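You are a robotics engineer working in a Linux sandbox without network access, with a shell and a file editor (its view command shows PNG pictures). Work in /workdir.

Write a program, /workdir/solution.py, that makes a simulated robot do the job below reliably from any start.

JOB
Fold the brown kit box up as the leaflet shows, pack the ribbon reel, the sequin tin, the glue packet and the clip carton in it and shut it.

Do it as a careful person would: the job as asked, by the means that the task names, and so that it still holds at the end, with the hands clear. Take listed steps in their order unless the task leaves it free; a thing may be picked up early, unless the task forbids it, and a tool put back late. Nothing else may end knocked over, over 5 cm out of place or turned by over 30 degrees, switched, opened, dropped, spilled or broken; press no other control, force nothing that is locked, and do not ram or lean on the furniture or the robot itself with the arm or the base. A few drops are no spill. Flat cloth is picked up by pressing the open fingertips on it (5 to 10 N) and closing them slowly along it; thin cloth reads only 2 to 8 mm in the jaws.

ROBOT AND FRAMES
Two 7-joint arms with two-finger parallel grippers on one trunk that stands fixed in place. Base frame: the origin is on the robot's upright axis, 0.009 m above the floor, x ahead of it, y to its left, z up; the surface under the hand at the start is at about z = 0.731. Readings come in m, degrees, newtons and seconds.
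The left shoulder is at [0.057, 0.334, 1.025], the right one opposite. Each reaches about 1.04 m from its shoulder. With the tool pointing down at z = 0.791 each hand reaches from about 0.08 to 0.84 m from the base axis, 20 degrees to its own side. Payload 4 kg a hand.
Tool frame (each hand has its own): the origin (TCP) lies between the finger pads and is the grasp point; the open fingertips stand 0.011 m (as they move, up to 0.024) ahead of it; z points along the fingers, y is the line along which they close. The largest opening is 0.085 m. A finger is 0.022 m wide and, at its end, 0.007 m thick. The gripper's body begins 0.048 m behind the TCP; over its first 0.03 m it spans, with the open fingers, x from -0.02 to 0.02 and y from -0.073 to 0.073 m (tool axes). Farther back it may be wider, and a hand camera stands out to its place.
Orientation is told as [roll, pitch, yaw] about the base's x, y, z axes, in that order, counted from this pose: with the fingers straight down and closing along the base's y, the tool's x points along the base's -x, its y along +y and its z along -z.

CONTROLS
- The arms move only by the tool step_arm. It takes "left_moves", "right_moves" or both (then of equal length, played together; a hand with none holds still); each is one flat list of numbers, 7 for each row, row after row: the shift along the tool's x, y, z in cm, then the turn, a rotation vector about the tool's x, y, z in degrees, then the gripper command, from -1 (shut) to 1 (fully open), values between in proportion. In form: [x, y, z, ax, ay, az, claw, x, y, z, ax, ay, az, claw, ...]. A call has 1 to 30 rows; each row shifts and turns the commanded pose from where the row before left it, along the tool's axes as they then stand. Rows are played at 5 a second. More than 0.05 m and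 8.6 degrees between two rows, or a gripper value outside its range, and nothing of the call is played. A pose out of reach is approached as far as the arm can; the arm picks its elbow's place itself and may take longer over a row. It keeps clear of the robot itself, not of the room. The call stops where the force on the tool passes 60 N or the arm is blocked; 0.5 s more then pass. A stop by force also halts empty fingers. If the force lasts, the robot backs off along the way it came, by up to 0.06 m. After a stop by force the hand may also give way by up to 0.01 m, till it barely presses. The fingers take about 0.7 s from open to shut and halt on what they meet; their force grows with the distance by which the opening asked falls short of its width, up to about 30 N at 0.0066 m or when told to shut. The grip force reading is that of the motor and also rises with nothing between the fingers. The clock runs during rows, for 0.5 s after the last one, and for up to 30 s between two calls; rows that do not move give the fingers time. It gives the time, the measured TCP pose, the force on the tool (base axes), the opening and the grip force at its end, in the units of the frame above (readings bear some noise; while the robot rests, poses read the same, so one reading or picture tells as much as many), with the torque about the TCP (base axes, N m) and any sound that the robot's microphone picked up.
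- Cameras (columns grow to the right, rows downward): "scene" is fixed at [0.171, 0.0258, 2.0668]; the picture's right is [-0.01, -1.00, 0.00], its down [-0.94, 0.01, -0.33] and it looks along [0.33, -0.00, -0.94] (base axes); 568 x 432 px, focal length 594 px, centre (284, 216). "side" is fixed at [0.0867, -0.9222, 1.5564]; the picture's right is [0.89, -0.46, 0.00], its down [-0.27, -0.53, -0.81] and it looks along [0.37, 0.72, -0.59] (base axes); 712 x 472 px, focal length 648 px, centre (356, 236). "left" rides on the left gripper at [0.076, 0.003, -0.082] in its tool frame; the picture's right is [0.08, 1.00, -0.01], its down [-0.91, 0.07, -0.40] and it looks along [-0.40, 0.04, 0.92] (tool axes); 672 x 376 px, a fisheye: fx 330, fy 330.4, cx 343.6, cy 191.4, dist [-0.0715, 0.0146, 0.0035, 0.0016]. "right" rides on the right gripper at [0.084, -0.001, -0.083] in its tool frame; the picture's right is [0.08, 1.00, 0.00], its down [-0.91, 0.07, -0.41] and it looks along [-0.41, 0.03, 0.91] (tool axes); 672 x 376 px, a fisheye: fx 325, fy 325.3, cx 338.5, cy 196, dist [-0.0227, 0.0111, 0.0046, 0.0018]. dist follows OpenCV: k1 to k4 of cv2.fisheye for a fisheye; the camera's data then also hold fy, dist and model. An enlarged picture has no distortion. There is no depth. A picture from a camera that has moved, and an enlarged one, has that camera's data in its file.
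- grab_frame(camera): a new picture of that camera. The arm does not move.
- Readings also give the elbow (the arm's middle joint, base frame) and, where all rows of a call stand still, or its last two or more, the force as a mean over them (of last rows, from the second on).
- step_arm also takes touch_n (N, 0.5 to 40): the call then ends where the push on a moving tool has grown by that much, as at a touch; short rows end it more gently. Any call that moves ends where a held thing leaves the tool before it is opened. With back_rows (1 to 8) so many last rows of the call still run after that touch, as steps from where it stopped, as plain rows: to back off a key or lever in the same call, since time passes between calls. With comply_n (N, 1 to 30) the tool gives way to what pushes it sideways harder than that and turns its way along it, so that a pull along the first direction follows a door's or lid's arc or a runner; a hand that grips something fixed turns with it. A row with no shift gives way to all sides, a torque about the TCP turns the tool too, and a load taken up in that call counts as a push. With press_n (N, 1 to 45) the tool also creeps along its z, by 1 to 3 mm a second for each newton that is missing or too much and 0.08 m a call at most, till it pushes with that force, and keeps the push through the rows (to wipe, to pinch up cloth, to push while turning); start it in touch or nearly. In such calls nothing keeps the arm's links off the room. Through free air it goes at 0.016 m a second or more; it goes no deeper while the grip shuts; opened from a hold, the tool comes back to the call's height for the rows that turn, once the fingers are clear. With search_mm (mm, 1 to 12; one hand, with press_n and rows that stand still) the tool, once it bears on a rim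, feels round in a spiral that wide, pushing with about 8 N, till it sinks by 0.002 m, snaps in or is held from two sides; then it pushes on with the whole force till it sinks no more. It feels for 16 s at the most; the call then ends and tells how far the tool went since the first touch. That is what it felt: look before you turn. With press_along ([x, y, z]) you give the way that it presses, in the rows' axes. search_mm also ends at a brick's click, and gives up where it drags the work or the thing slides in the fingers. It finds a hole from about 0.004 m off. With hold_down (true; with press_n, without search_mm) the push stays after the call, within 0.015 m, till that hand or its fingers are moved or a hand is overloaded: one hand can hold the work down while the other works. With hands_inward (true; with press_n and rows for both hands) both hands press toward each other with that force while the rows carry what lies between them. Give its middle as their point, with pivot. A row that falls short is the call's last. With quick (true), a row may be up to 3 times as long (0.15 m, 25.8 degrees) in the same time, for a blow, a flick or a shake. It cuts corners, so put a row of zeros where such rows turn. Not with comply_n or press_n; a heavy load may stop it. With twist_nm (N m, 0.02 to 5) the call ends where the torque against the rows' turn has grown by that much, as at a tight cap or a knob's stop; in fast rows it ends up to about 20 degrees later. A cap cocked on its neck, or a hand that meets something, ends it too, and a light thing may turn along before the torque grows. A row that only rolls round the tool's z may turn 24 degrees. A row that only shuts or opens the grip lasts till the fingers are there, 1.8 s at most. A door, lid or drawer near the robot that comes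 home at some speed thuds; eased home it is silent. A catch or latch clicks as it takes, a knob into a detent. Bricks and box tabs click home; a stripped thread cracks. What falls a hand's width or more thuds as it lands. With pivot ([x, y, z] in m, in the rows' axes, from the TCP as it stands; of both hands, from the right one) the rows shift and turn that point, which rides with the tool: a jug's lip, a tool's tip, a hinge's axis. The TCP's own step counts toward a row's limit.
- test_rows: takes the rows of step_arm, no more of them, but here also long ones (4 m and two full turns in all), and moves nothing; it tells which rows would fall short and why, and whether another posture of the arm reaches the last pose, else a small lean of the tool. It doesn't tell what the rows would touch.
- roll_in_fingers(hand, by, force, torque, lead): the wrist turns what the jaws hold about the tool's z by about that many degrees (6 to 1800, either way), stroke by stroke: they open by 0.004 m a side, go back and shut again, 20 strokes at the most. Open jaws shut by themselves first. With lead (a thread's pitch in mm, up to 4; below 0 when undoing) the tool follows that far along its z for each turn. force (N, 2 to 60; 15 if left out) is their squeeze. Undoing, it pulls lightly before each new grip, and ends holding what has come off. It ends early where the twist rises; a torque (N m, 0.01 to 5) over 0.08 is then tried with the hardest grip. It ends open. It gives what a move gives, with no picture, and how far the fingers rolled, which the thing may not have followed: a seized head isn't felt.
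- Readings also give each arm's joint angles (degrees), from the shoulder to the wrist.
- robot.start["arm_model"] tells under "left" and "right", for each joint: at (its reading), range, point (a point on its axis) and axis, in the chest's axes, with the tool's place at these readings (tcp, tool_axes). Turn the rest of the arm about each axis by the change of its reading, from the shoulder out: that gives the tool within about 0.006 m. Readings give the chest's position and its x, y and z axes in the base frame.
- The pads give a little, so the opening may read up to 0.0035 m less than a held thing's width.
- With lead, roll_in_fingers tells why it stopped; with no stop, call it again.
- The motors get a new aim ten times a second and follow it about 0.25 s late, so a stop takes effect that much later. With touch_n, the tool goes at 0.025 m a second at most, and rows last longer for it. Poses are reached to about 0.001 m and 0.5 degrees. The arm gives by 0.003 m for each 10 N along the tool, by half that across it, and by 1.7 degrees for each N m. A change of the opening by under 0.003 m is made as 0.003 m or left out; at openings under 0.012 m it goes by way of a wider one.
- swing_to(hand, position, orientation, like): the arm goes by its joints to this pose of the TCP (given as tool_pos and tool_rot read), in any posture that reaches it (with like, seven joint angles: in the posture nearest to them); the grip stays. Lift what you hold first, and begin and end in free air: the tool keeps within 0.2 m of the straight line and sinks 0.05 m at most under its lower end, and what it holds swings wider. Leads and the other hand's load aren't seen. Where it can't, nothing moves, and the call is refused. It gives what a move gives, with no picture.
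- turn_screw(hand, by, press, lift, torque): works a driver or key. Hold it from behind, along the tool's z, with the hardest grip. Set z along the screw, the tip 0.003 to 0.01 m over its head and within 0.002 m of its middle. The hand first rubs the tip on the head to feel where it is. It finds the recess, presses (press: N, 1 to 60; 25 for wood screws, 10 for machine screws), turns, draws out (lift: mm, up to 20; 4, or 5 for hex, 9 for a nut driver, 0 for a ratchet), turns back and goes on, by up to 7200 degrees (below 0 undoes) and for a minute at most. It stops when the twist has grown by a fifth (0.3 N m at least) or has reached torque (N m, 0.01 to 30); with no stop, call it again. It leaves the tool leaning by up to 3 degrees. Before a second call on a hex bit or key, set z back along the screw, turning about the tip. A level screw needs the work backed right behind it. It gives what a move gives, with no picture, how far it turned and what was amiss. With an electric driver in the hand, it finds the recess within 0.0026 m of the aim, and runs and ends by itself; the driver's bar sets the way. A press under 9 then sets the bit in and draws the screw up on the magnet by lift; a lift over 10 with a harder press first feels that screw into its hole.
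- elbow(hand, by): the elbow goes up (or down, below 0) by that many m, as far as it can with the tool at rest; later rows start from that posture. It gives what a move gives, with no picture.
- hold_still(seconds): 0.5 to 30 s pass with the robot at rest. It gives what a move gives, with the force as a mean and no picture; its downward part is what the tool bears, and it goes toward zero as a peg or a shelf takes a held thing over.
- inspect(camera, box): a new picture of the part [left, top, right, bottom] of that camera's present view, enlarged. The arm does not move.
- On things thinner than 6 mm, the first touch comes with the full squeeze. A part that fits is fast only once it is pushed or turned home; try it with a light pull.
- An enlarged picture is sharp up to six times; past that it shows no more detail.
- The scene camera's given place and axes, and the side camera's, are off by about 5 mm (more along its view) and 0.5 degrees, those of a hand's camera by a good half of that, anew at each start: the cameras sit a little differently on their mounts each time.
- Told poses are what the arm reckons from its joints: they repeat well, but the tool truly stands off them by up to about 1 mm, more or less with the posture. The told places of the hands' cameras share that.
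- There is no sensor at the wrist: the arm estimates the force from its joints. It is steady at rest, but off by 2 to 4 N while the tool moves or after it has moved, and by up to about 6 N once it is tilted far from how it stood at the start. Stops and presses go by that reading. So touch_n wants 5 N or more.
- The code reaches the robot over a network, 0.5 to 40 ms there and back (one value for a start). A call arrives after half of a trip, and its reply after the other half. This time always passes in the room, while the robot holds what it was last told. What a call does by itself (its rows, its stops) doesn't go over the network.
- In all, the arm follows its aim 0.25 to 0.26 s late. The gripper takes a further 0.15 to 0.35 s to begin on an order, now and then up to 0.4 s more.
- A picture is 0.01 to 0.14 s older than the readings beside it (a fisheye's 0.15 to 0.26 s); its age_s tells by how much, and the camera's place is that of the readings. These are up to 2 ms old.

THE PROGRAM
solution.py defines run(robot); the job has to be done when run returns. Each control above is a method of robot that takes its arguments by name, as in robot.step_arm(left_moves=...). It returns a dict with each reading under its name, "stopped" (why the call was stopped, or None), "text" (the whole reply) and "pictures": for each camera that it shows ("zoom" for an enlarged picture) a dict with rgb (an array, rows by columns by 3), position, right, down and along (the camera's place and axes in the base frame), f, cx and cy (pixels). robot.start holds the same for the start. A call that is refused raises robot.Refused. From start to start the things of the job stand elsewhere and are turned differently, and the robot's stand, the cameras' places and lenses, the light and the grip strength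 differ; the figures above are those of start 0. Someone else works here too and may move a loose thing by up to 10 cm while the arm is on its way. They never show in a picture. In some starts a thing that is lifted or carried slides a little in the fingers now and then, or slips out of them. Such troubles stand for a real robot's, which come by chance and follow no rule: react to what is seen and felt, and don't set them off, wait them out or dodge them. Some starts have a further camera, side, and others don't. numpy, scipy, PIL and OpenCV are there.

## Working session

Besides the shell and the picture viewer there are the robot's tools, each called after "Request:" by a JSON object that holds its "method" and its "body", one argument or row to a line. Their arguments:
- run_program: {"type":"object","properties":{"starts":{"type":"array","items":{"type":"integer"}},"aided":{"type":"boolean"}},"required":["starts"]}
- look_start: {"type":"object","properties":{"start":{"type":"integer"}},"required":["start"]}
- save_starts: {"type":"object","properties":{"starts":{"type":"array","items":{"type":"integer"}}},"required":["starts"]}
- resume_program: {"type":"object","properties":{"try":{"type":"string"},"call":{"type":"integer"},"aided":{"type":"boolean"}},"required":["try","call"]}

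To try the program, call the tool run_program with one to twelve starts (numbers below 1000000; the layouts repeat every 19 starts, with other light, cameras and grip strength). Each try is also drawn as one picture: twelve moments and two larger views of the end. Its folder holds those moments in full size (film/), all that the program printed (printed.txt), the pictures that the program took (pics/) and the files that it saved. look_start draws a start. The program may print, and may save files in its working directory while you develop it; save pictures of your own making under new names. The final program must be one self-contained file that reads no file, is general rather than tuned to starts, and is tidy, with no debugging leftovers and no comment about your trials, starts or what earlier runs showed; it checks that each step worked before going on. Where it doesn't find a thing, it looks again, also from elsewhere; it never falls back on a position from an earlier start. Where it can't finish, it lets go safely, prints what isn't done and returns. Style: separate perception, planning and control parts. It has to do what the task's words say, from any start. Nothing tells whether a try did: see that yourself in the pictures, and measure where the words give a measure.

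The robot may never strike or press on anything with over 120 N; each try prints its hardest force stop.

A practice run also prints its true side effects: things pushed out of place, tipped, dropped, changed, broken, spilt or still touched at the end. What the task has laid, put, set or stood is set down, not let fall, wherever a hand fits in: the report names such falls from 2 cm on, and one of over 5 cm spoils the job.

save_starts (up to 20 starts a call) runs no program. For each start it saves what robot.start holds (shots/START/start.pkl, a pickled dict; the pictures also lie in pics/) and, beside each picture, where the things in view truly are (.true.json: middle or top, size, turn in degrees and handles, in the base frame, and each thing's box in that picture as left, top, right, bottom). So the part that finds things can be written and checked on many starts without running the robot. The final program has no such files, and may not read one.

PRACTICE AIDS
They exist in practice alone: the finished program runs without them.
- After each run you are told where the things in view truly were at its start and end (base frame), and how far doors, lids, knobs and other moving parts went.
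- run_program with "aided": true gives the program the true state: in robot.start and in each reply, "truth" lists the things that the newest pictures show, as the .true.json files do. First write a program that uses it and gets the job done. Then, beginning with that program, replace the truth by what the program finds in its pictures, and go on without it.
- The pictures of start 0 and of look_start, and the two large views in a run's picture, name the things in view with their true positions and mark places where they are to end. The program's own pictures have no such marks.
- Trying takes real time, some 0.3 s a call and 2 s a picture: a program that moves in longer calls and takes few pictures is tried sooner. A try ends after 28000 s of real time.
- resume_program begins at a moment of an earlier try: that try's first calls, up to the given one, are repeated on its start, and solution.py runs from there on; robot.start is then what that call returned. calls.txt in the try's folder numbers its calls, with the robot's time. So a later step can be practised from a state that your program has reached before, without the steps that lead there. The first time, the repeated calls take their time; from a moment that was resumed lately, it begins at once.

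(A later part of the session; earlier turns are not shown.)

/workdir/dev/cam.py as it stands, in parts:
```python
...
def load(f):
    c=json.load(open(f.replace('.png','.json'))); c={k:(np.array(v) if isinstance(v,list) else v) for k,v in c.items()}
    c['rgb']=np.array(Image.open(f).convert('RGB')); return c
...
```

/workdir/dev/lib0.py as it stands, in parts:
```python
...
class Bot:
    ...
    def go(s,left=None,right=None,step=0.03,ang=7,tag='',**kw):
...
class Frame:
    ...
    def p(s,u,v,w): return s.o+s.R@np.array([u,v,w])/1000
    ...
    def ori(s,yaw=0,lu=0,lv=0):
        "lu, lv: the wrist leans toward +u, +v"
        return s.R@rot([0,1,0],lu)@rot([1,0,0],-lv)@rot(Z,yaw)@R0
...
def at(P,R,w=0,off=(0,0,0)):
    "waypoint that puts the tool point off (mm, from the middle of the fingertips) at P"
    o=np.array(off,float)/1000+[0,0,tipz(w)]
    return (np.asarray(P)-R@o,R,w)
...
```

```bash
cd /workdir && cat dev/lib0.py && cat dev/ops.py && cat dev/e2.py && ls runs
```

```text
import numpy as np, json, pickle
from scipy.spatial.transform import Rotation as Rot
R0=np.diag([-1.,1.,-1.])
Z=np.array([0,0,1.])
def rot(axis,deg):
    a=np.asarray(axis,float); return Rot.from_rotvec(a/np.linalg.norm(a)*np.radians(deg)).as_matrix()
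def rpy2R(r): return Rot.from_euler('xyz',r,degrees=True).as_matrix()@R0
def R2rpy(R): return Rot.from_matrix(R@R0).as_euler('xyz',degrees=True)
LOG=open('log.txt','w')
def log(*a):
    print(*a,file=LOG,flush=True)
def f3(v,n=4): return np.round(np.asarray(v,float),n).tolist()
class Bot:
    def __init__(s,robot):
        s.r=robot; s.last=robot.start; s.cmd={}; s.g={}; s.n=0
        for h in('left','right'):
            s.sync(h); s.g[h]=float(np.clip(s.last[h+'_width']/0.085*2-1,-1,1))
            if s.g[h]<-0.85: s.g[h]=-1.
    def pose(s,h): return np.array(s.last[h+'_tool_pos'],float),rpy2R(s.last[h+'_tool_rot'])
    def sync(s,h): s.cmd[h]=s.pose(h)
    def force(s,h): return np.array(s.last[h+'_wrist_force'])
    def interp(s,h,way,step=0.03,ang=7):
        p,R=s.cmd[h]; g=s.g[h]; out=[]
        for w in way:
            q=p if w[0] is None else np.asarray(w[0],float); Q=R if len(w)<2 or w[1] is None else w[1]
            gg=g if len(w)<3 or w[2] is None else w[2]/0.085*2-1
            rv=Rot.from_matrix(R.T@Q).as_rotvec()
            n=max(1,int(np.ceil(max(np.linalg.norm(q-p)/step,np.degrees(np.linalg.norm(rv))/ang)-1e-6)))
            for i in range(1,n+1): out.append((p+(q-p)*i/n,R@Rot.from_rotvec(rv*i/n).as_matrix(),gg))
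            p,R,g=q,Q,gg
        return out
    def go(s,left=None,right=None,step=0.03,ang=7,tag='',**kw):
        P={h:s.interp(h,w,step,ang) for h,w in(('left',left),('right',right)) if w is not None}
        n=max(len(v) for v in P.values())
        for v in P.values(): v+= [v[-1]]*(n-len(v))
        for a in range(0,n,30):
            args={}
            for h,v in P.items():
                p,R=s.cmd[h]; rows=[]
                for q,Q,g in v[a:a+30]:
                    rows+=list(R.T@(q-p)*100)+list(np.degrees(Rot.from_matrix(R.T@Q).as_rotvec()))+[g]
                    p,R=q,Q
                s.cmd[h]=(p,R); s.g[h]=g; args[h+'_moves']=[float(x) for x in rows]
            s.last=s.r.step_arm(**args,**kw); s.n+=1
            o=f"#{s.n} {tag}"
            for h in P:
                p,R=s.pose(h); e=(p-s.cmd[h][0])*1000; F=s.force(h); w=s.last[h+'_width']*1000
                o+=f" | {h[0]} z={p[2]:.4f} e={e[0]:.1f},{e[1]:.1f},{e[2]:.1f} F={F[0]:.1f},{F[1]:.1f},{F[2]:.1f}"+(f" w={w:.1f}" if w>0.05 else '')
                if np.linalg.norm(e)>4 and np.linalg.norm(F)<3 and not s.last['stopped']: o+=str(np.round(s.last[h+'_joint angles']).astype(int).tolist())
            log(o,(s.last['stopped'] or '')[30:60],*[v for k,v in s.last.items() if 'sound' in k or 'heard' in k])
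            if s.last['stopped'] or kw:
                for h in (s.cmd if s.last['stopped'] else P): s.sync(h)
            if s.last['stopped']: break
        return s.last
    def mv(s,h,way,**kw): return s.go(**{h:way},**kw)
    def grab(s,c):
        s.n+=1; r=s.r.grab_frame(camera=c); log(f'#{s.n} grab {c}'); return r
    def zoom(s,c,box):
        s.n+=1; r=s.r.inspect(camera=c,box=[int(round(b)) for b in box]); log(f'#{s.n} zoom {c}'); return r
    def zoom_at(s,c,pt,half):
        cam=CAMS[c]; d=np.asarray(pt)-np.array(cam['position']); z=d@np.array(cam['along'])
        x=cam['cx']+cam['f']*(d@np.array(cam['right']))/z; y=cam['cy']+cam['f']*(d@np.array(cam['down']))/z; k=half*cam['f']/z
        return s.zoom(c,[x-k,y-k*.66,x+k,y+k*.66])
CAMS={'scene':{"position": [0.171, 0.0258, 2.0668], "right": [-0.0135, -0.9999, 0.0], "down": [-0.9441, 0.0128, -0.3295], "along": [0.3295, -0.0045, -0.9442], "f": 593.5, "cx": 284.0, "cy": 216.0},'side':{"position": [0.0867, -0.9222, 1.5564], "right": [0.8883, -0.4592, 0.0], "down": [-0.2724, -0.5269, -0.8051], "along": [0.3697, 0.7152, -0.5931], "f": 648.4, "cx": 356.0, "cy": 236.0}}
def truth(r):
    T={t['name'].replace('brown kit box ',''):t for t in r.get('truth',[])}
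    o=[]
    for k,t in T.items():
        if 'now' in t and abs(t['now'])>0.4: o.append(f"{k}={t['now']:.0f}")
    if 'brown kit box' in T: b=T['brown kit box']; o.append(f"box {b['centre']} {b['yaw']} tilt {b['tilt']}")
    log('   T:',', '.join(o)); return T
class Frame:
    def __init__(s,x,y,z,deg):
        s.R=rot(Z,deg); s.o=np.array([x,y,z]); s.deg=deg
    def p(s,u,v,w): return s.o+s.R@np.array([u,v,w])/1000
    def inv(s,p): return s.R.T@(np.asarray(p)-s.o)*1000
    def ori(s,yaw=0,lu=0,lv=0):
        "lu, lv: the wrist leans toward +u, +v"
        return s.R@rot([0,1,0],lu)@rot([1,0,0],-lv)@rot(Z,yaw)@R0
def tipz(w):
    return float(0.024-0.05694+np.sqrt(0.05715**2-(w/2-0.0049)**2))
def at(P,R,w=0,off=(0,0,0)):
    "waypoint that puts the tool point off (mm, from the middle of the fingertips) at P"
    o=np.array(off,float)/1000+[0,0,tipz(w)]
    return (np.asarray(P)-R@o,R,w)
def S(d): return np.sin(np.radians(d))
def C(d): return np.cos(np.radians(d))
PIV={'front wall':(0,86.5),'back wall':(0,-86.5),'right side':(-81.5,0),'left side':(81.5,0)}
def tframe(T,z=0.7308):
    A=[];B=[]
    pv=dict(PIV)
    flat=lambda n: n in T and abs(T[n]['now'])<4
    if flat('back wall'):
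        pv['lid']=(0,-134.5)
        if flat('lid'): pv['lid flap']=(0,-296.7); pv['right lid wing']=(-76.5,-216.5); pv['left lid wing']=(76.5,-216.5)
    if flat('front wall'): pv['wall top']=(0,135)
    for k,m in pv.items():
        if k in T: A.append(m);B.append(T[k]['pivot'][:2])
    A.append((0,0));B.append(T['brown kit box']['centre'][:2])
    A=np.array(A)/1000@[1,1j];B=np.array(B)@[1,1j]
    r=((B-B.mean())*np.conj(A-A.mean())).sum(); r/=abs(r); o=B.mean()-r*A.mean()
    log('   frame',f3([o.real,o.imag,np.degrees(np.angle(r))]))
    return Frame(o.real,o.imag,z,np.degrees(np.angle(r)))
def handcam(b,h):
    c0=b.r.start['pictures'].get(h) if 'pictures' in b.r.start else None
    M={'left':([0.0771,0.002,-0.0827],[0.0799,0.9968,-0.0097],[-0.912,0.0691,-0.4044],[-0.4024,0.0412,0.9145],330,343.6,191.4,-0.0715),'right':([0.0852,-0.0003,-0.0839],[0.0795,0.9969,0.0042],[-0.9078,0.0742,-0.4128],[-0.4118,0.029,0.9108],325,338.5,196,-0.0227)}[h]
    p,R=b.pose(h); return [p+R@M[0]]+[R@m for m in M[1:4]]+list(M[4:])
def hzoom(b,h,pt,half):
    o,r,d,a,f,cx,cy,k=handcam(b,h); q=np.asarray(pt)-o; x,y,z=q@r,q@d,q@a; rr=np.hypot(x,y); t=np.arctan2(rr,z); t*=1+k*t*t
    X,Y=cx+f*t*x/rr,cy+f*t*y/rr; s=half/np.linalg.norm(q)*f
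    return b.zoom(h,[max(X-s,0),max(Y-s,0),min(X+s,672),min(Y+s,376)])
def arcpts(a,b,step): return np.linspace(a,b,int(np.ceil(abs(b-a)/step))+1)
def other(h): return 'left' if h=='right' else 'right'
def hold(b,F,h,uv,R,force=30):
    b.mv(h,[at(F.p(*uv,3),R),at(F.p(*uv,3-force/1.9),R)],step=.008,tag='hold')
def crease(b,F,h,RR,H,n,L,spot,RH,top,dwell,pre=17):
    H=np.array(H,float);n=np.array(n,float); o=other(h)
    def pt(s,z): return at(F.p(*(H+n*(s-7)),z),RR)
    b.go(**{o:[at(F.p(*spot,75),RH),at(F.p(*spot,10),RH)],h:[pt(-L-5,75),pt(-L-5,4)]},step=.045,ang=8.5)
    b.mv(h,[pt(-L-5,-4)],touch_n=5,step=.002)
    z0=F.inv(b.pose(h)[0])[2]-24; log('z0',z0)
    hold(b,F,o,spot,RH)
    b.go(**{h:[pt(-L,z0-.5),pt(-L+pre,z0-.5),pt(-L+pre,z0-.5)],o:[(None,)]},step=.006,tag='preload')
    def lift(t):
        return pt(-L*C(t)-1.5*S(t)+np.interp(t,[0,15,25,40,60],[pre,pre,11,7,4]),z0+L*S(t)-np.interp(t,[15,40],[0,4]))
    def over(t):
        r=np.interp(t,[90,120],[L-6,L-12])
        return pt(-r*C(t)-1.5*S(t)+3*S(t),z0+r*S(t)-1.5*C(t)+1.5+1.0*C(t))
    b.go(**{h:[lift(t) for t in(3,6,10,15,20,26,33,40,50,60)],o:[(None,)]},tag='lift')
    b.mv(h,[lift(t) for t in(70,80,90)]+[over(t) for t in arcpts(100,top,11)],tag='over')
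    if dwell: b.r.hold_still(seconds=dwell); b.n+=1
    truth(b.grab(h))
    b.mv(h,[over(t) for t in arcpts(top,95,16)]+[pt(-15,L-4),pt(-15,80)])
    b.mv(o,[at(F.p(*spot,5),RH),at(F.p(*spot,80),RH)])
    return tframe(truth(b.grab(h)))
FOOT=np.array([(11,7),(7.5,13),(-7.5,13),(-11,7),(-11,-7),(-7.5,-13),(7.5,-13),(11,-7)])
def ear(b,F,h,RR,su,sv,spot,RH,top,dwell):
    o=other(h); H=np.array([81.5*su,82.5*sv]); A=np.array([0,sv]); B=np.array([-su,0])
    foot=FOOT@(F.R.T@RR)[:2,:2].T
    def pt(e,z=13,gap=0,r=36):
        d=A*C(e)+B*S(e); n=-A*S(e)+B*C(e)
        return at(F.p(*(H+r*d-(1.5+gap+(foot@n).max())*n),z),RR)
    b.go(**{o:[at(F.p(*spot,75),RH),at(F.p(*spot,10),RH)],h:[pt(0,75,14),pt(0,13,14)]},step=.045,ang=8.5)
    hold(b,F,o,spot,RH,15)
    b.mv(h,[pt(e) for e in arcpts(0,top,12)],tag='ear')
    if dwell: b.r.hold_still(seconds=dwell); b.n+=1
    truth(b.grab(h))
    b.mv(h,[pt(e) for e in arcpts(top,65,18)]+[pt(65,80)])
    b.mv(o,[at(F.p(*spot,5),RH),at(F.p(*spot,80),RH)])
    return tframe(truth(b.grab(h)))
def run(robot):
    b=Bot(robot); F=Frame(0.4944,0.1054,0.7308,-0.27)
    b.go(right=[(None,F.ori(yaw=-180))],ang=22,left=[(None,F.ori(yaw=90)@rot(Z,0))]) if False else None
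    RH=F.ori(yaw=-180,lv=-30)
    F=crease(b,F,'left',F.ori(yaw=90),(-81.5,15),(1,0),47.3,(45,-25),RH,175,10)
    F=crease(b,F,'left',F.ori(yaw=90),(81.5,15),(-1,0),47.3,(-35,-25),RH,175,0)
    F=ear(b,F,'left',F.ori(yaw=90),1,1,(-25,-55),RH,160,0)
    F=ear(b,F,'left',F.ori(yaw=90),-1,1,(25,-55),RH,170,0)
    b.zoom_at('side',F.p(0,0,20),0.2)
002_start0
003_start0
004_start0
005_start0
006_start0
007_start0
008_start0
009_start0
010_start0
011_start0
012_start0
013_start0
014_start0
015_start0
```

View /workdir/start0/pics/000_scene.png

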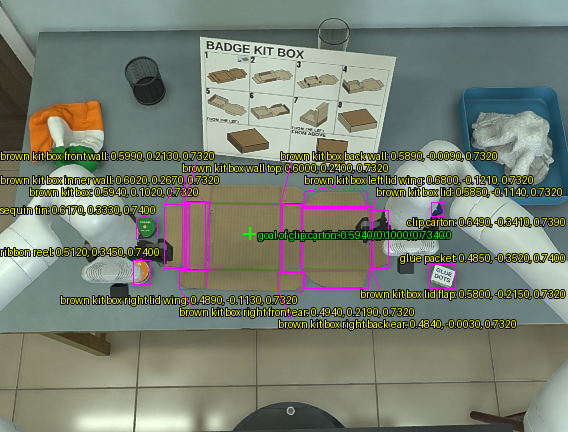

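```bash
cd /workdir && ls runs/015_start0 && head -c 1500 runs/015_start0/calls.txt && echo && cat runs/015_start0/log.txt | head -60 && python3 -c "
import pickle
s=pickle.load(open('shots/0/start.pkl','rb'))
print(s.keys()); import json; print(json.dumps(s['arm_model'])[:2500])"
```

```text
calls.txt
film
film.png
log.txt
pics
printed.txt
solution.py
1 6.5 s step_arm
2 8.3 s step_arm
3 11.8 s step_arm
4 12.9 s step_arm
5 15.9 s step_arm
6 17.8 s step_arm
7 17.8 s grab_frame
8 21.2 s step_arm
9 22.5 s step_arm
10 23.6 s step_arm
11 25.2 s step_arm
12 27.7 s step_arm
13 30.4 s step_arm
14 41.0 s hold_still
15 41.0 s grab_frame
16 43.5 s step_arm
17 44.9 s step_arm
18 44.9 s grab_frame
19 47.0 s step_arm
20 48.5 s step_arm
21 49.6 s step_arm
22 51.1 s step_arm
23 53.8 s step_arm
24 56.5 s step_arm
25 56.6 s grab_frame
26 58.9 s step_arm
27 60.3 s step_arm
28 60.3 s grab_frame
29 61.8 s step_arm
30 62.8 s step_arm
31 66.3 s step_arm
32 66.3 s grab_frame
33 68.9 s step_arm
34 70.2 s step_arm
35 70.3 s grab_frame
36 72.2 s step_arm
37 73.1 s step_arm
38 76.8 s step_arm
39 76.8 s grab_frame
40 79.4 s step_arm
41 80.9 s step_arm
42 80.9 s grab_frame
43 81.0 s inspect

#1  | l z=0.7576 e=-0.3,0.2,-1.2 F=2.6,-0.9,0.0 | r z=0.7619 e=1.1,0.5,0.3 F=-0.9,0.2,-2.0 
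#2  | l z=0.7499 e=-0.4,-0.4,-0.9 F=2.6,-1.1,1.1 
z0 -4.899999999999995
#3 hold | r z=0.7543 e=1.4,0.6,15.5 F=-6.0,-6.0,25.7 
#4 preload | l z=0.7520 e=-3.6,0.7,2.6 F=-6.3,0.8,7.8 | r z=0.7544 e=9.0,0.5,15.6 F=2.2,-2.2,21.9 
#5 lift | l z=0.7873 e=0.3,0.2,0.4 F=1.9,-0.1,-1.2 | r z=0.7544 e=9.1,0.5,15.6 F=1.1,-2.0,22.5 
#6 over | l z=0.7575 e=-0.9,0.6,2.5 F=-0.9,1.2,7.9 
#8 grab left
   T: right side=2, left side=1, box [0.506, 0.107, 0.732] 179.0 tilt 0
#9  | l z=0.8346 e=-0.2,0.1,-0.2 F=1.6,0.4,-1.1 
#10  | r z=0.8319 e=0.7,-0.1,0.3 F=-0.2,1.0,-1.9 
#11 grab left
   T: right side=2, left side=1, box [0.502, 0.106, 0.732] 179.0 tilt 0
   frame [0.5016, 0.1064, -1.0461]
#12  | l z=0.7588 e=0.1,0.1,0.0 F=1.4,0.1,-0.4 | r z=0.7623 e=0.5,0.6,0.7 F=-1.4,1.3,-0.1 
#13  | l z=0.7549 e=-0.0,0.9,4.1 F=1.2,0.0,0.6 the force on the tool changed 
z0 0.10000000000000853
#14 hold | r z=0.7542 e=-0.2,0.6,15.4 F=-6.3,-5.5,29.2 
#15 preload | l z=0.7596 e=11.7,4.1,5.2 F=20.2,1.6,-1.5 | r z=0.7541 e=-1.4,1.7,15.3 F=-8.1,-5.1,29.6 
#16 lift | l z=0.7923 e=-0.6,0.3,0.4 F=2.1,-0.4,-2.4 | r z=0.7541 e=-1.6,1.9,15.3 F=-7.8,-4.7,29.1 
#17 over | l z=0.7597 e=-0.1,0.0,-0.3 F=2.6,-0.3,0.4 
#18 grab left
   T: left side=7, right side=2, box [0.499, 0.109, 0.732] -180.0 tilt 0
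#19  | l z=0.8347 e=0.1,0.3,-0.1 F=0.9,-1.1,-2.1 
#20  | r z=0.8322 e=-0.5,-0.3,0.6 F=-1.4,0.2,-0.6 
#21 grab left
   T: left side=7, right side=2, box [0.499, 0.108, 0.732] -180.0 tilt 0
   frame [0.4994, 0.1084, 0.2689]
#22  | l z=0.7671 e=0.1,-0.1,-0.7 F=2.2,-0.3,0.2 | r z=0.7620 e=-0.7,-0.2,0.4 F=-1.9,0.4,0.5 
#23 hold | r z=0.7546 e=-0.3,0.3,7.9 F=-5.1,-2.2,15.1 
#24 ear | l z=0.7664 e=-1.0,-0.1,-1.4 F=0.2,0.5,-0.4 
#25 grab left
   T: left side=7, right side=2, box [0.5, 0.109, 0.732] -180.0 tilt 0
#26  | l z=0.8343 e=-0.2,0.7,-0.5 F=2.8,-2.1,-0.6 
#27  | r z=0.8326 e=0.1,-0.7,1.0 F=0.9,1.3,-1.2 
#28 grab left
   T: right side=2, left side=7, box [0.5, 0.109, 0.732] -180.0 tilt 0
   frame [0.5003, 0.1094, 0.3888]
#29  | l z=0.7668 e=-0.5,0.7,-1.0 F=2.5,-0.3,0.9 | r z=0.7619 e=-0.5,0.2,0.3 F=-0.7,0.8,0.1 
#30 hold | r z=0.7551 e=-0.1,0.3,8.4 F=-4.0,-1.7,13.6 
#31 ear | l z=0.7673 e=-0.1,-0.1,-0.5 F=2.1,0.5,-0.2 
#32 grab left
   T: right side=2, left side=7, box [0.501, 0.11, 0.732] -180.0 tilt 0
#33  | l z=0.8348 e=0.4,0.6,0.0 F=1.6,-0.4,-1.2 
#34  | r z=0.8323 e=-0.2,-0.3,0.7 F=-0.8,1.1,-1.0 
#35 grab left
   T: left side=7, right side=2, box [0.501, 0.11, 0.732] -180.0 tilt 0
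   frame [0.5007, 0.1095, 0.3885]
#36 zoom side
dict_keys(['stopped', 'text', 'time', 'left_tool_pos', 'left_tool_rot', 'left_wrist_force', 'left_ft_torque', 'left_width', 'left_grip_force', 'left_joint angles', 'left_elbow', 'right_tool_pos', 'right_tool_rot', 'right_wrist_force', 'right_ft_torque', 'right_width', 'right_grip_force', 'right_joint angles', 'right_elbow', 'chest position', 'chest axes', 'pictures', 'arm_model'])
{"left": {"at": [-40.03, 33.7, -75.09, 93.45, 33.18, 78.8, 140.51], "range": [[-175.0, 175.0], [-126.0, 126.0], [-175.0, 175.0], [2.0, 145.0], [-175.0, 175.0], [-117.0, 117.0], [-175.0, 175.0]], "point": [[0.06, 0.33, -0.1284], [0.0565, 0.3341, 0.0], [0.1418, 0.4141, 0.175], [0.2283, 0.4846, 0.3535], [0.3835, 0.3502, 0.3168], [0.4638, 0.2841, 0.2964], [0.464, 0.284, 0.1289]], "axis": [[0.0, 0.0, -1.0], [-0.6432, 0.7657, 0.0], [0.4248, 0.3568, 0.832], [0.4502, 0.7141, -0.5362], [0.7584, -0.6227, -0.1925], [0.6347, 0.7727, 0.001], [0.002, -0.0003, -1.0]], "slides": [false, false, false, false, false, false, false], "tcp": [0.4643, 0.2839, -0.0131], "tool_axes": [[-1.0, -0.0016, -0.002], [-0.0016, 1.0, -0.0003], [0.002, -0.0003, -1.0]]}, "right": {"at": [-13.75, 33.35, -49.71, 86.84, 26.11, 72.02, 140.59], "range": [[-175.0, 175.0], [-126.0, 126.0], [-175.0, 175.0], [2.0, 145.0], [-175.0, 175.0], [-117.0, 117.0], [-175.0, 175.0]], "point": [[0.06, -0.33, -0.1284], [0.0587, -0.3352, 0.0], [0.1695, -0.3689, 0.1757], [0.2789, -0.3914, 0.3542], [0.429, -0.2605, 0.2924], [0.5067, -0.1963, 0.2597], [0.5065, -0.1961, 0.0923]], "axis": [[0.0, 0.0, 1.0], [0.2376, 0.9714, 0.0], [-0.534, 0.1306, -0.8354], [-0.4653, 0.7796, 0.4193], [-0.7344, -0.6044, 0.3089], [-0.6353, 0.7723, 0.0007], [0.0006, -0.0004, 1.0]], "slides": [false, false, false, false, false, false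, false], "tcp": [0.5064, -0.196, -0.0498], "tool_axes": [[-1.0, -0.0006, 0.0006], [-0.0006, 1.0, 0.0004], [-0.0006, 0.0004, -1.0]]}}
```

```bash
cd /workdir && python3 - <<'E'
import re
s=open('dev/lib0.py').read()
s=s.replace("""            s.last=s.r.step_arm(**args,**kw); s.n+=1
""","""            s.last=s.r.step_arm(**args,**kw); s.n+=1
            HIST.append((tag,dict(s.cmd),{k:v for k,v in s.last.items() if k not in('pictures','truth')})); pickle.dump(HIST,open('hist.pkl','wb'))
""").replace("class Bot:","HIST=[]\nclass Bot:")
open('dev/lib0.py','w').write(s)
E
cat > dev/e3.py <<'E'
def run(robot):
    b=Bot(robot); F=Frame(0.4944,0.1054,0.7308,-0.27)
    RH=F.ori(yaw=-180,lv=-30); RL=F.ori(yaw=90)
    def both(d,tag):
        b.go(left=[at(F.p(*(np.array([150,30,0])+d)),RL)],right=[at(F.p(*(np.array([145,-70,3])+d)),RH)],step=.03 if d[2]>20 else .006,tag=tag)
    both([0,0,70],'free'); b.go(left=[at(F.p(150,30,8),RL)],right=[at(F.p(145,-70,11),RH)],tag='free')
    for d in([0,0,3],[0,0,-5],[0,0,-12],[8,0,-12],[14,0,-12],[0,0,-12],[-8,0,-12],[-14,0,-12],[0,0,-12],[0,10,-12],[0,-10,-12],[0,0,-12],[0,0,-5],[0,0,5]): both(d,'press' if d[2]<0 else 'free')
E
cat dev/lib0.py dev/ops.py dev/e3.py > solution.py
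```

```text
(no output)
```

Request:
{"method": "resume_program", "body": {
  "try": "runs/011_start0",
  "call": 7,
  "aided": true
}}

```text
start 0: the program ran to its end; ended at 36 s after 16 calls; force stops 0; side effects: none; picture: runs/016_start0/film.png
truly, at the start (base frame, m): brown kit box middle [0.594, 0.102, 0.732], turned 177.0 degrees; ribbon reel middle [0.512, 0.345, 0.74], turned -66.0 degrees; brown kit box inside top [0.594, 0.1, 0.734], turned 177.0 degrees; sequin tin middle [0.617, 0.333, 0.74], turned -93.0 degrees; glue packet middle [0.485, -0.352, 0.74], turned -113.0 degrees; clip carton middle [0.649, -0.341, 0.739], turned -75.0 degrees; brown kit box lid flap middle [0.58, -0.215, 0.732], turned to 0.0 degrees (shut 90.0, open 0.0); brown kit box right lid wing middle [0.489, -0.113, 0.732], turned to 0.0 degrees (shut 90.0, open 0.0); brown kit box lid middle [0.585, -0.114, 0.732], turned to 0.0 degrees (shut 90.0, open 0.0); brown kit box right front ear middle [0.494, 0.219, 0.732], turned to -0.0 degrees (shut 90.0, open 0.0); brown kit box left lid wing middle [0.68, -0.121, 0.732], turned to 0.0 degrees (shut 90.0, open 0.0); brown kit box right back ear middle [0.484, -0.003, 0.732], turned to 0.0 degrees (shut 90.0, open 0.0); brown kit box inner wall middle [0.602, 0.267, 0.732], turned to 0.0 degrees (shut 90.0, open 0.0); brown kit box wall top middle [0.6, 0.24, 0.732], turned to -0.0 degrees (shut 90.0, open 0.0); brown kit box back wall middle [0.589, -0.009, 0.732], turned to -0.0 degrees (shut 90.0, open 0.0); brown kit box front wall middle [0.599, 0.213, 0.732], turned to -0.0 degrees (shut 90.0, open 0.0)
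truly, at the end (base frame, m): brown kit box middle [0.494, 0.106, 0.732], turned 180.0 degrees; ribbon reel middle [0.512, 0.345, 0.74], turned -66.0 degrees; brown kit box inside top [0.494, 0.104, 0.734], turned 180.0 degrees; sequin tin middle [0.617, 0.333, 0.74], turned -93.0 degrees; glue packet middle [0.485, -0.352, 0.74], turned -113.0 degrees; clip carton middle [0.649, -0.341, 0.739], turned -75.0 degrees; brown kit box left back ear middle [0.599, -0.005, 0.732], turned to 0.0 degrees (shut 90.0, open 0.0); brown kit box left side middle [0.6, 0.105, 0.732], turned to 0.0 degrees (shut 90.0, open 0.0); brown kit box left front ear middle [0.6, 0.218, 0.732], turned to 0.0 degrees (shut 90.0, open 0.0); brown kit box left lid wing middle [0.589, -0.114, 0.732], turned to 0.0 degrees (shut 90.0, open 0.0); brown kit box back wall middle [0.494, -0.005, 0.732], turned to -0.0 degrees (shut 90.0, open 0.0); brown kit box front wall middle [0.495, 0.216, 0.732], turned to 0.0 degrees (shut 90.0, open 0.0); brown kit box wall top middle [0.495, 0.244, 0.732], turned to 0.0 degrees (shut 90.0, open 0.0); brown kit box lid middle [0.494, -0.111, 0.732], turned to 0.0 degrees (shut 90.0, open 0.0); brown kit box inner wall middle [0.495, 0.271, 0.732], turned to 0.0 degrees (shut 90.0, open 0.0); box leaflet middle [0.876, -0.021, 0.863], turned -98.0 degrees
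truly, parts that move: brown kit box lid flap turns from 90 (shut) to 0 (open) degrees: 0 at the start, 0 to 0 on the way, 0 at the end; brown kit box right lid wing turns from 90 (shut) to 0 (open) degrees: 0 at the start, 0 to 0 on the way, 0 at the end; brown kit box lid turns from 90 (shut) to 0 (open) degrees: 0 at the start, 0 to 0 on the way, 0 at the end; brown kit box right front ear turns from 90 (shut) to 0 (open) degrees: -0 at the start, -0 to -0 on the way, -0 at the end; brown kit box left lid wing turns from 90 (shut) to 0 (open) degrees: 0 at the start, 0 to 0 on the way, 0 at the end; brown kit box right back ear turns from 90 (shut) to 0 (open) degrees: 0 at the start, 0 to 0 on the way, 0 at the end; brown kit box inner wall turns from 90 (shut) to 0 (open) degrees: 0 at the start, 0 to 0 on the way, 0 at the end; brown kit box wall top turns from 90 (shut) to 0 (open) degrees: -0 at the start, -0 to -0 on the way, 0 at the end
```

```bash
cd /workdir && cat > dev/fitk.py <<'E'
import pickle,sys,numpy as np
from scipy.spatial.transform import Rotation as Rot
from scipy.optimize import nnls
AM=pickle.load(open('shots/0/start.pkl','rb'))['arm_model']
R0=np.diag([-1.,1,-1])
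def jac(h,q):
    m=AM[h]; P=np.array(m['point']+[m['tcp']]); A=np.array(m['axis'])
    for i in range(7):
        R=Rot.from_rotvec(A[i]*np.radians(q[i]-m['at'][i])).as_matrix()
        P[i+1:]=(P[i+1:]-P[i])@R.T+P[i]; A[i+1:]=A[i+1:]@R.T
    return np.vstack([np.cross(A,P[7]-P[:7]).T,A.T])
if __name__=='__main__':
    D=[]
    for f in sys.argv[1:]:
        for tag,cmd,r in pickle.load(open(f,'rb')):
            for h in cmd:
                R=Rot.from_euler('xyz',r[h+'_tool_rot'],degrees=True).as_matrix()@R0
                e=np.r_[np.array(r[h+'_tool_pos'])-cmd[h][0],Rot.from_matrix(R@cmd[h][1].T).as_rotvec()]
                W=np.r_[r[h+'_wrist_force'],r[h+'_ft_torque']]
                D.append((h,tag,e,W,jac(h,r[h+'_joint angles'])))
    w=np.array([1,1,1,.3,.3,.3])*1000
    A=np.vstack([(J*(J.T@W))*w[:,None] for h,t,e,W,J in D]); y=np.concatenate([e*w for h,t,e,W,J in D])
    c,_=nnls(A,y); print('K',np.round(1/np.maximum(c,1e-9)), 'rms',np.std(A@c-y))
    np.set_printoptions(precision=1,suppress=True,linewidth=200)
    for h,t,e,W,J in sorted(D,key=lambda d:d[0]):
        p=J@(c*(J.T@W)); print(h[0],t,e[:3]*1000,np.degrees(e[3:]),'F',W[:3],W[3:],'pred',p[:3]*1000,np.degrees(p[3:]))
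E
python3 dev/fitk.py runs/016_start0/hist.pkl
```

```text
K [9.590e+02 5.500e+02 2.053e+03 1.000e+09 1.720e+02 2.240e+02 1.000e+09] rms 1.4088411302592652
l free [ 0.1 -0.4 -0.9] [ 0.   0.1 -0. ] F [ 2.1 -0.7 -0.6] [0.2 0.4 0.1] pred [ 0.3  0.1 -0.4] [ 0. -0. -0.]
l free [ 0.2 -0.4 -0.4] [ 0.1  0.1 -0.1] F [ 1.6 -0.7  0.5] [0.1 0.2 0. ] pred [ 0.5 -0.3  0.5] [-0.  -0.1 -0. ]
l free [-0.7 -0.3 -0.8] [ 0.1  0.1 -0.1] F [ 2.1 -1.   0.9] [0.2 0.3 0.1] pred [ 0.8 -0.4  0.9] [-0.1 -0.2 -0. ]
l press [0.5 0.  4.9] [-0.  -0.2 -0. ] F [ 0.8 -0.3  8.4] [0.2 0.3 0.1] pred [ 2.2 -0.3  5.4] [-0.  -0.5 -0. ]
l press [ 0.4 -0.1 11.9] [-0.  -0.2 -0. ] F [-3.2  1.5 18.8] [0.2 0.4 0.1] pred [ 2.9  0.2 11. ] [ 0.  -0.7  0. ]
l press [-2.1 -1.5 11.9] [ 0.   0.2 -0.2] F [-9.6  1.  18.4] [0.2 0.4 0. ] pred [-1.2 -1.1  9.1] [-0.   0.   0.1]
l press [-2.1 -2.2 12. ] [ 0.   0.2 -0.2] F [-9.8  0.5 18.7] [0.1 0.4 0.1] pred [-1.2 -1.8  9.6] [-0.1  0.   0.1]
l press [ 8.8 -1.7 11.9] [-0.2 -1.3 -0. ] F [10.6 -2.  13. ] [0.2 0.3 0. ] pred [ 9.4 -0.9 11.8] [-0.2 -1.9 -0.2]
l press [ 8.5 -1.3 12.1] [-0.1 -1.3 -0. ] F [11.6 -1.2 12.7] [0.2 0.5 0.1] pred [ 9.5 -0.1 11.3] [-0.2 -1.8 -0.2]
l press [ 8.8 -0.9 12.1] [-0.1 -1.4 -0. ] F [11.6 -1.  12.2] [0.2 0.4 0.1] pred [ 9.6  0.1 10.9] [-0.2 -1.9 -0.2]
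l press [-2.3 -1.2 12. ] [ 0.   0.2 -0.2] F [-8.1  2.6 18.3] [0.1 0.5 0.1] pred [-0.4  0.4  9. ] [ 0.1 -0.1  0.1]
l press [-1.3 -9.7 11.8] [-0.5 -0.2 -0.3] F [-3.5 -8.6 15.7] [0.1 0.4 0.2] pred [ 0.4 -8.9  9.3] [-0.9 -0.4  0. ]
l press [ 2.4  5.3 11.9] [ 0.3 -0.2  0.1] F [-4.1  9.9 17.3] [-0.   0.4  0.1] pred [3.1 7.4 9.4] [ 0.8 -0.5  0.1]
l press [ 2.4 -4.7 11.9] [-0.2 -0.6 -0. ] F [ 0.9 -1.7 13.9] [-0.   0.2  0.2] pred [ 3.8 -2.2  9.4] [-0.3 -0.9 -0. ]
l press [ 1.8 -3.9  5.1] [-0.2 -0.3 -0.2] F [ 3.1 -3.1  4.8] [0.1 0.2 0.1] pred [ 2.3 -2.5  4. ] [-0.3 -0.5 -0. ]
l free [ 0.2 -0.3  0.4] [-0.  0. -0.] F [ 1.2 -0.1 -1.8] [0.1 0.3 0.1] pred [-0.3  0.3 -1.1] [0.  0.1 0. ]
r free [-0.   0.3 -0.7] [ 0.2  0.3 -0.1] F [-0.6  0.2 -2.3] [ 0.1 -0.4 -0.1] pred [-0.1 -0.2 -1.4] [-0.1  0.   0. ]
r free [-0.2  0.1 -0.2] [ 0.2  0.3 -0.3] F [-1.5  0.   0.1] [ 0.  -0.5 -0.1] pred [0.  0.2 0.2] [-0.  -0.1  0. ]
r free [-0.3  0.1 -0.1] [ 0.2  0.2 -0.3] F [ 0.3 -0.1 -0.3] [-0.1 -0.2  0. ] pred [ 0.4 -0.4 -0.1] [-0.1 -0.1  0. ]
r press [ 0.7 -0.1  3.5] [ 0.3  0.1 -0.2] F [-2.1  1.3  6.3] [-0.6 -0.4 -0.2] pred [1.  1.9 4.6] [ 0.2 -0.3  0. ]
r press [ 0.7 -0.2 10.4] [ 0.5 -0.  -0.2] F [-6.7 -1.9 16.8] [-0.5 -0.3 -0.2] pred [ 1.4  3.  10.8] [ 0.4 -0.4  0. ]
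r press [-2.9  1.6 10.4] [0.6 0.2 0.1] F [-10.4  -3.2  15.2] [ 0.  -0.4  0. ] pred [-1.4  3.2  8.7] [0.3 0.1 0.2]
r press [-3.2  2.3 10.4] [0.6 0.2 0.1] F [-10.2  -0.7  13.9] [-0.  -0.5 -0.1] pred [-1.9  4.5  8.6] [0.4 0.1 0.2]
r press [ 7.6  0.9 10.6] [ 0.8 -0.8 -0.7] F [ 5.6  3.1 10.4] [-0.2 -0.2  0.1] pred [ 6.8  2.7 10.7] [ 0.5 -1.2 -0.5]
r press [ 7.9 -0.1 10.6] [ 0.7 -0.8 -0.7] F [ 7.3  1.7 10.3] [-0.2 -0.1 -0. ] pred [ 8.1  1.4 10.6] [ 0.5 -1.3 -0.6]
r press [ 8.9 -0.4 10.7] [ 0.7 -0.9 -0.7] F [5.7 0.9 9.4] [-0.1 -0.4 -0.3] pred [7.7 1.  9.5] [ 0.4 -1.2 -0.6]
r press [-2.2  1.1 10.5] [0.5 0.2 0.1] F [-9.2 -3.1 14.5] [-0.2 -0.  -0.1] pred [-1.4  2.7  7.9] [0.3 0.1 0.2]
r press [ 2.3 -4.5 10.6] [ 0.3 -0.  -0.3] F [-7.4 -7.5 14.6] [-0.1 -0.3 -0.1] pred [ 1.5 -0.5  8.1] [ 0.1 -0.3  0.1]
r press [ 1.3  7.  10.3] [ 1.1 -0.2 -0.2] F [-1.   8.5 10.9] [ 0.  -0.3  0. ] pred [ 1.2  7.7 10.1] [ 0.8 -0.4 -0.2]
r press [ 1.3 -2.8 10.4] [ 0.4 -0.  -0.2] F [-6.  -4.4 16.4] [-0.4 -0.3  0.1] pred [ 1.9  1.3 10.1] [ 0.2 -0.5  0.1]
r press [ 1.4 -2.6  3.5] [ 0.1  0.1 -0.3] F [-2.6 -1.7  6.6] [-0.3 -0.4  0.1] pred [1.  0.4 4.1] [ 0.  -0.3  0.1]
r free [ 0.6 -0.2 -0.1] [ 0.2  0.2 -0.3] F [-0.8  0.3 -0.7] [-0.  -0.4 -0. ] pred [-0.   0.1 -0.3] [-0. -0.  0.]
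```

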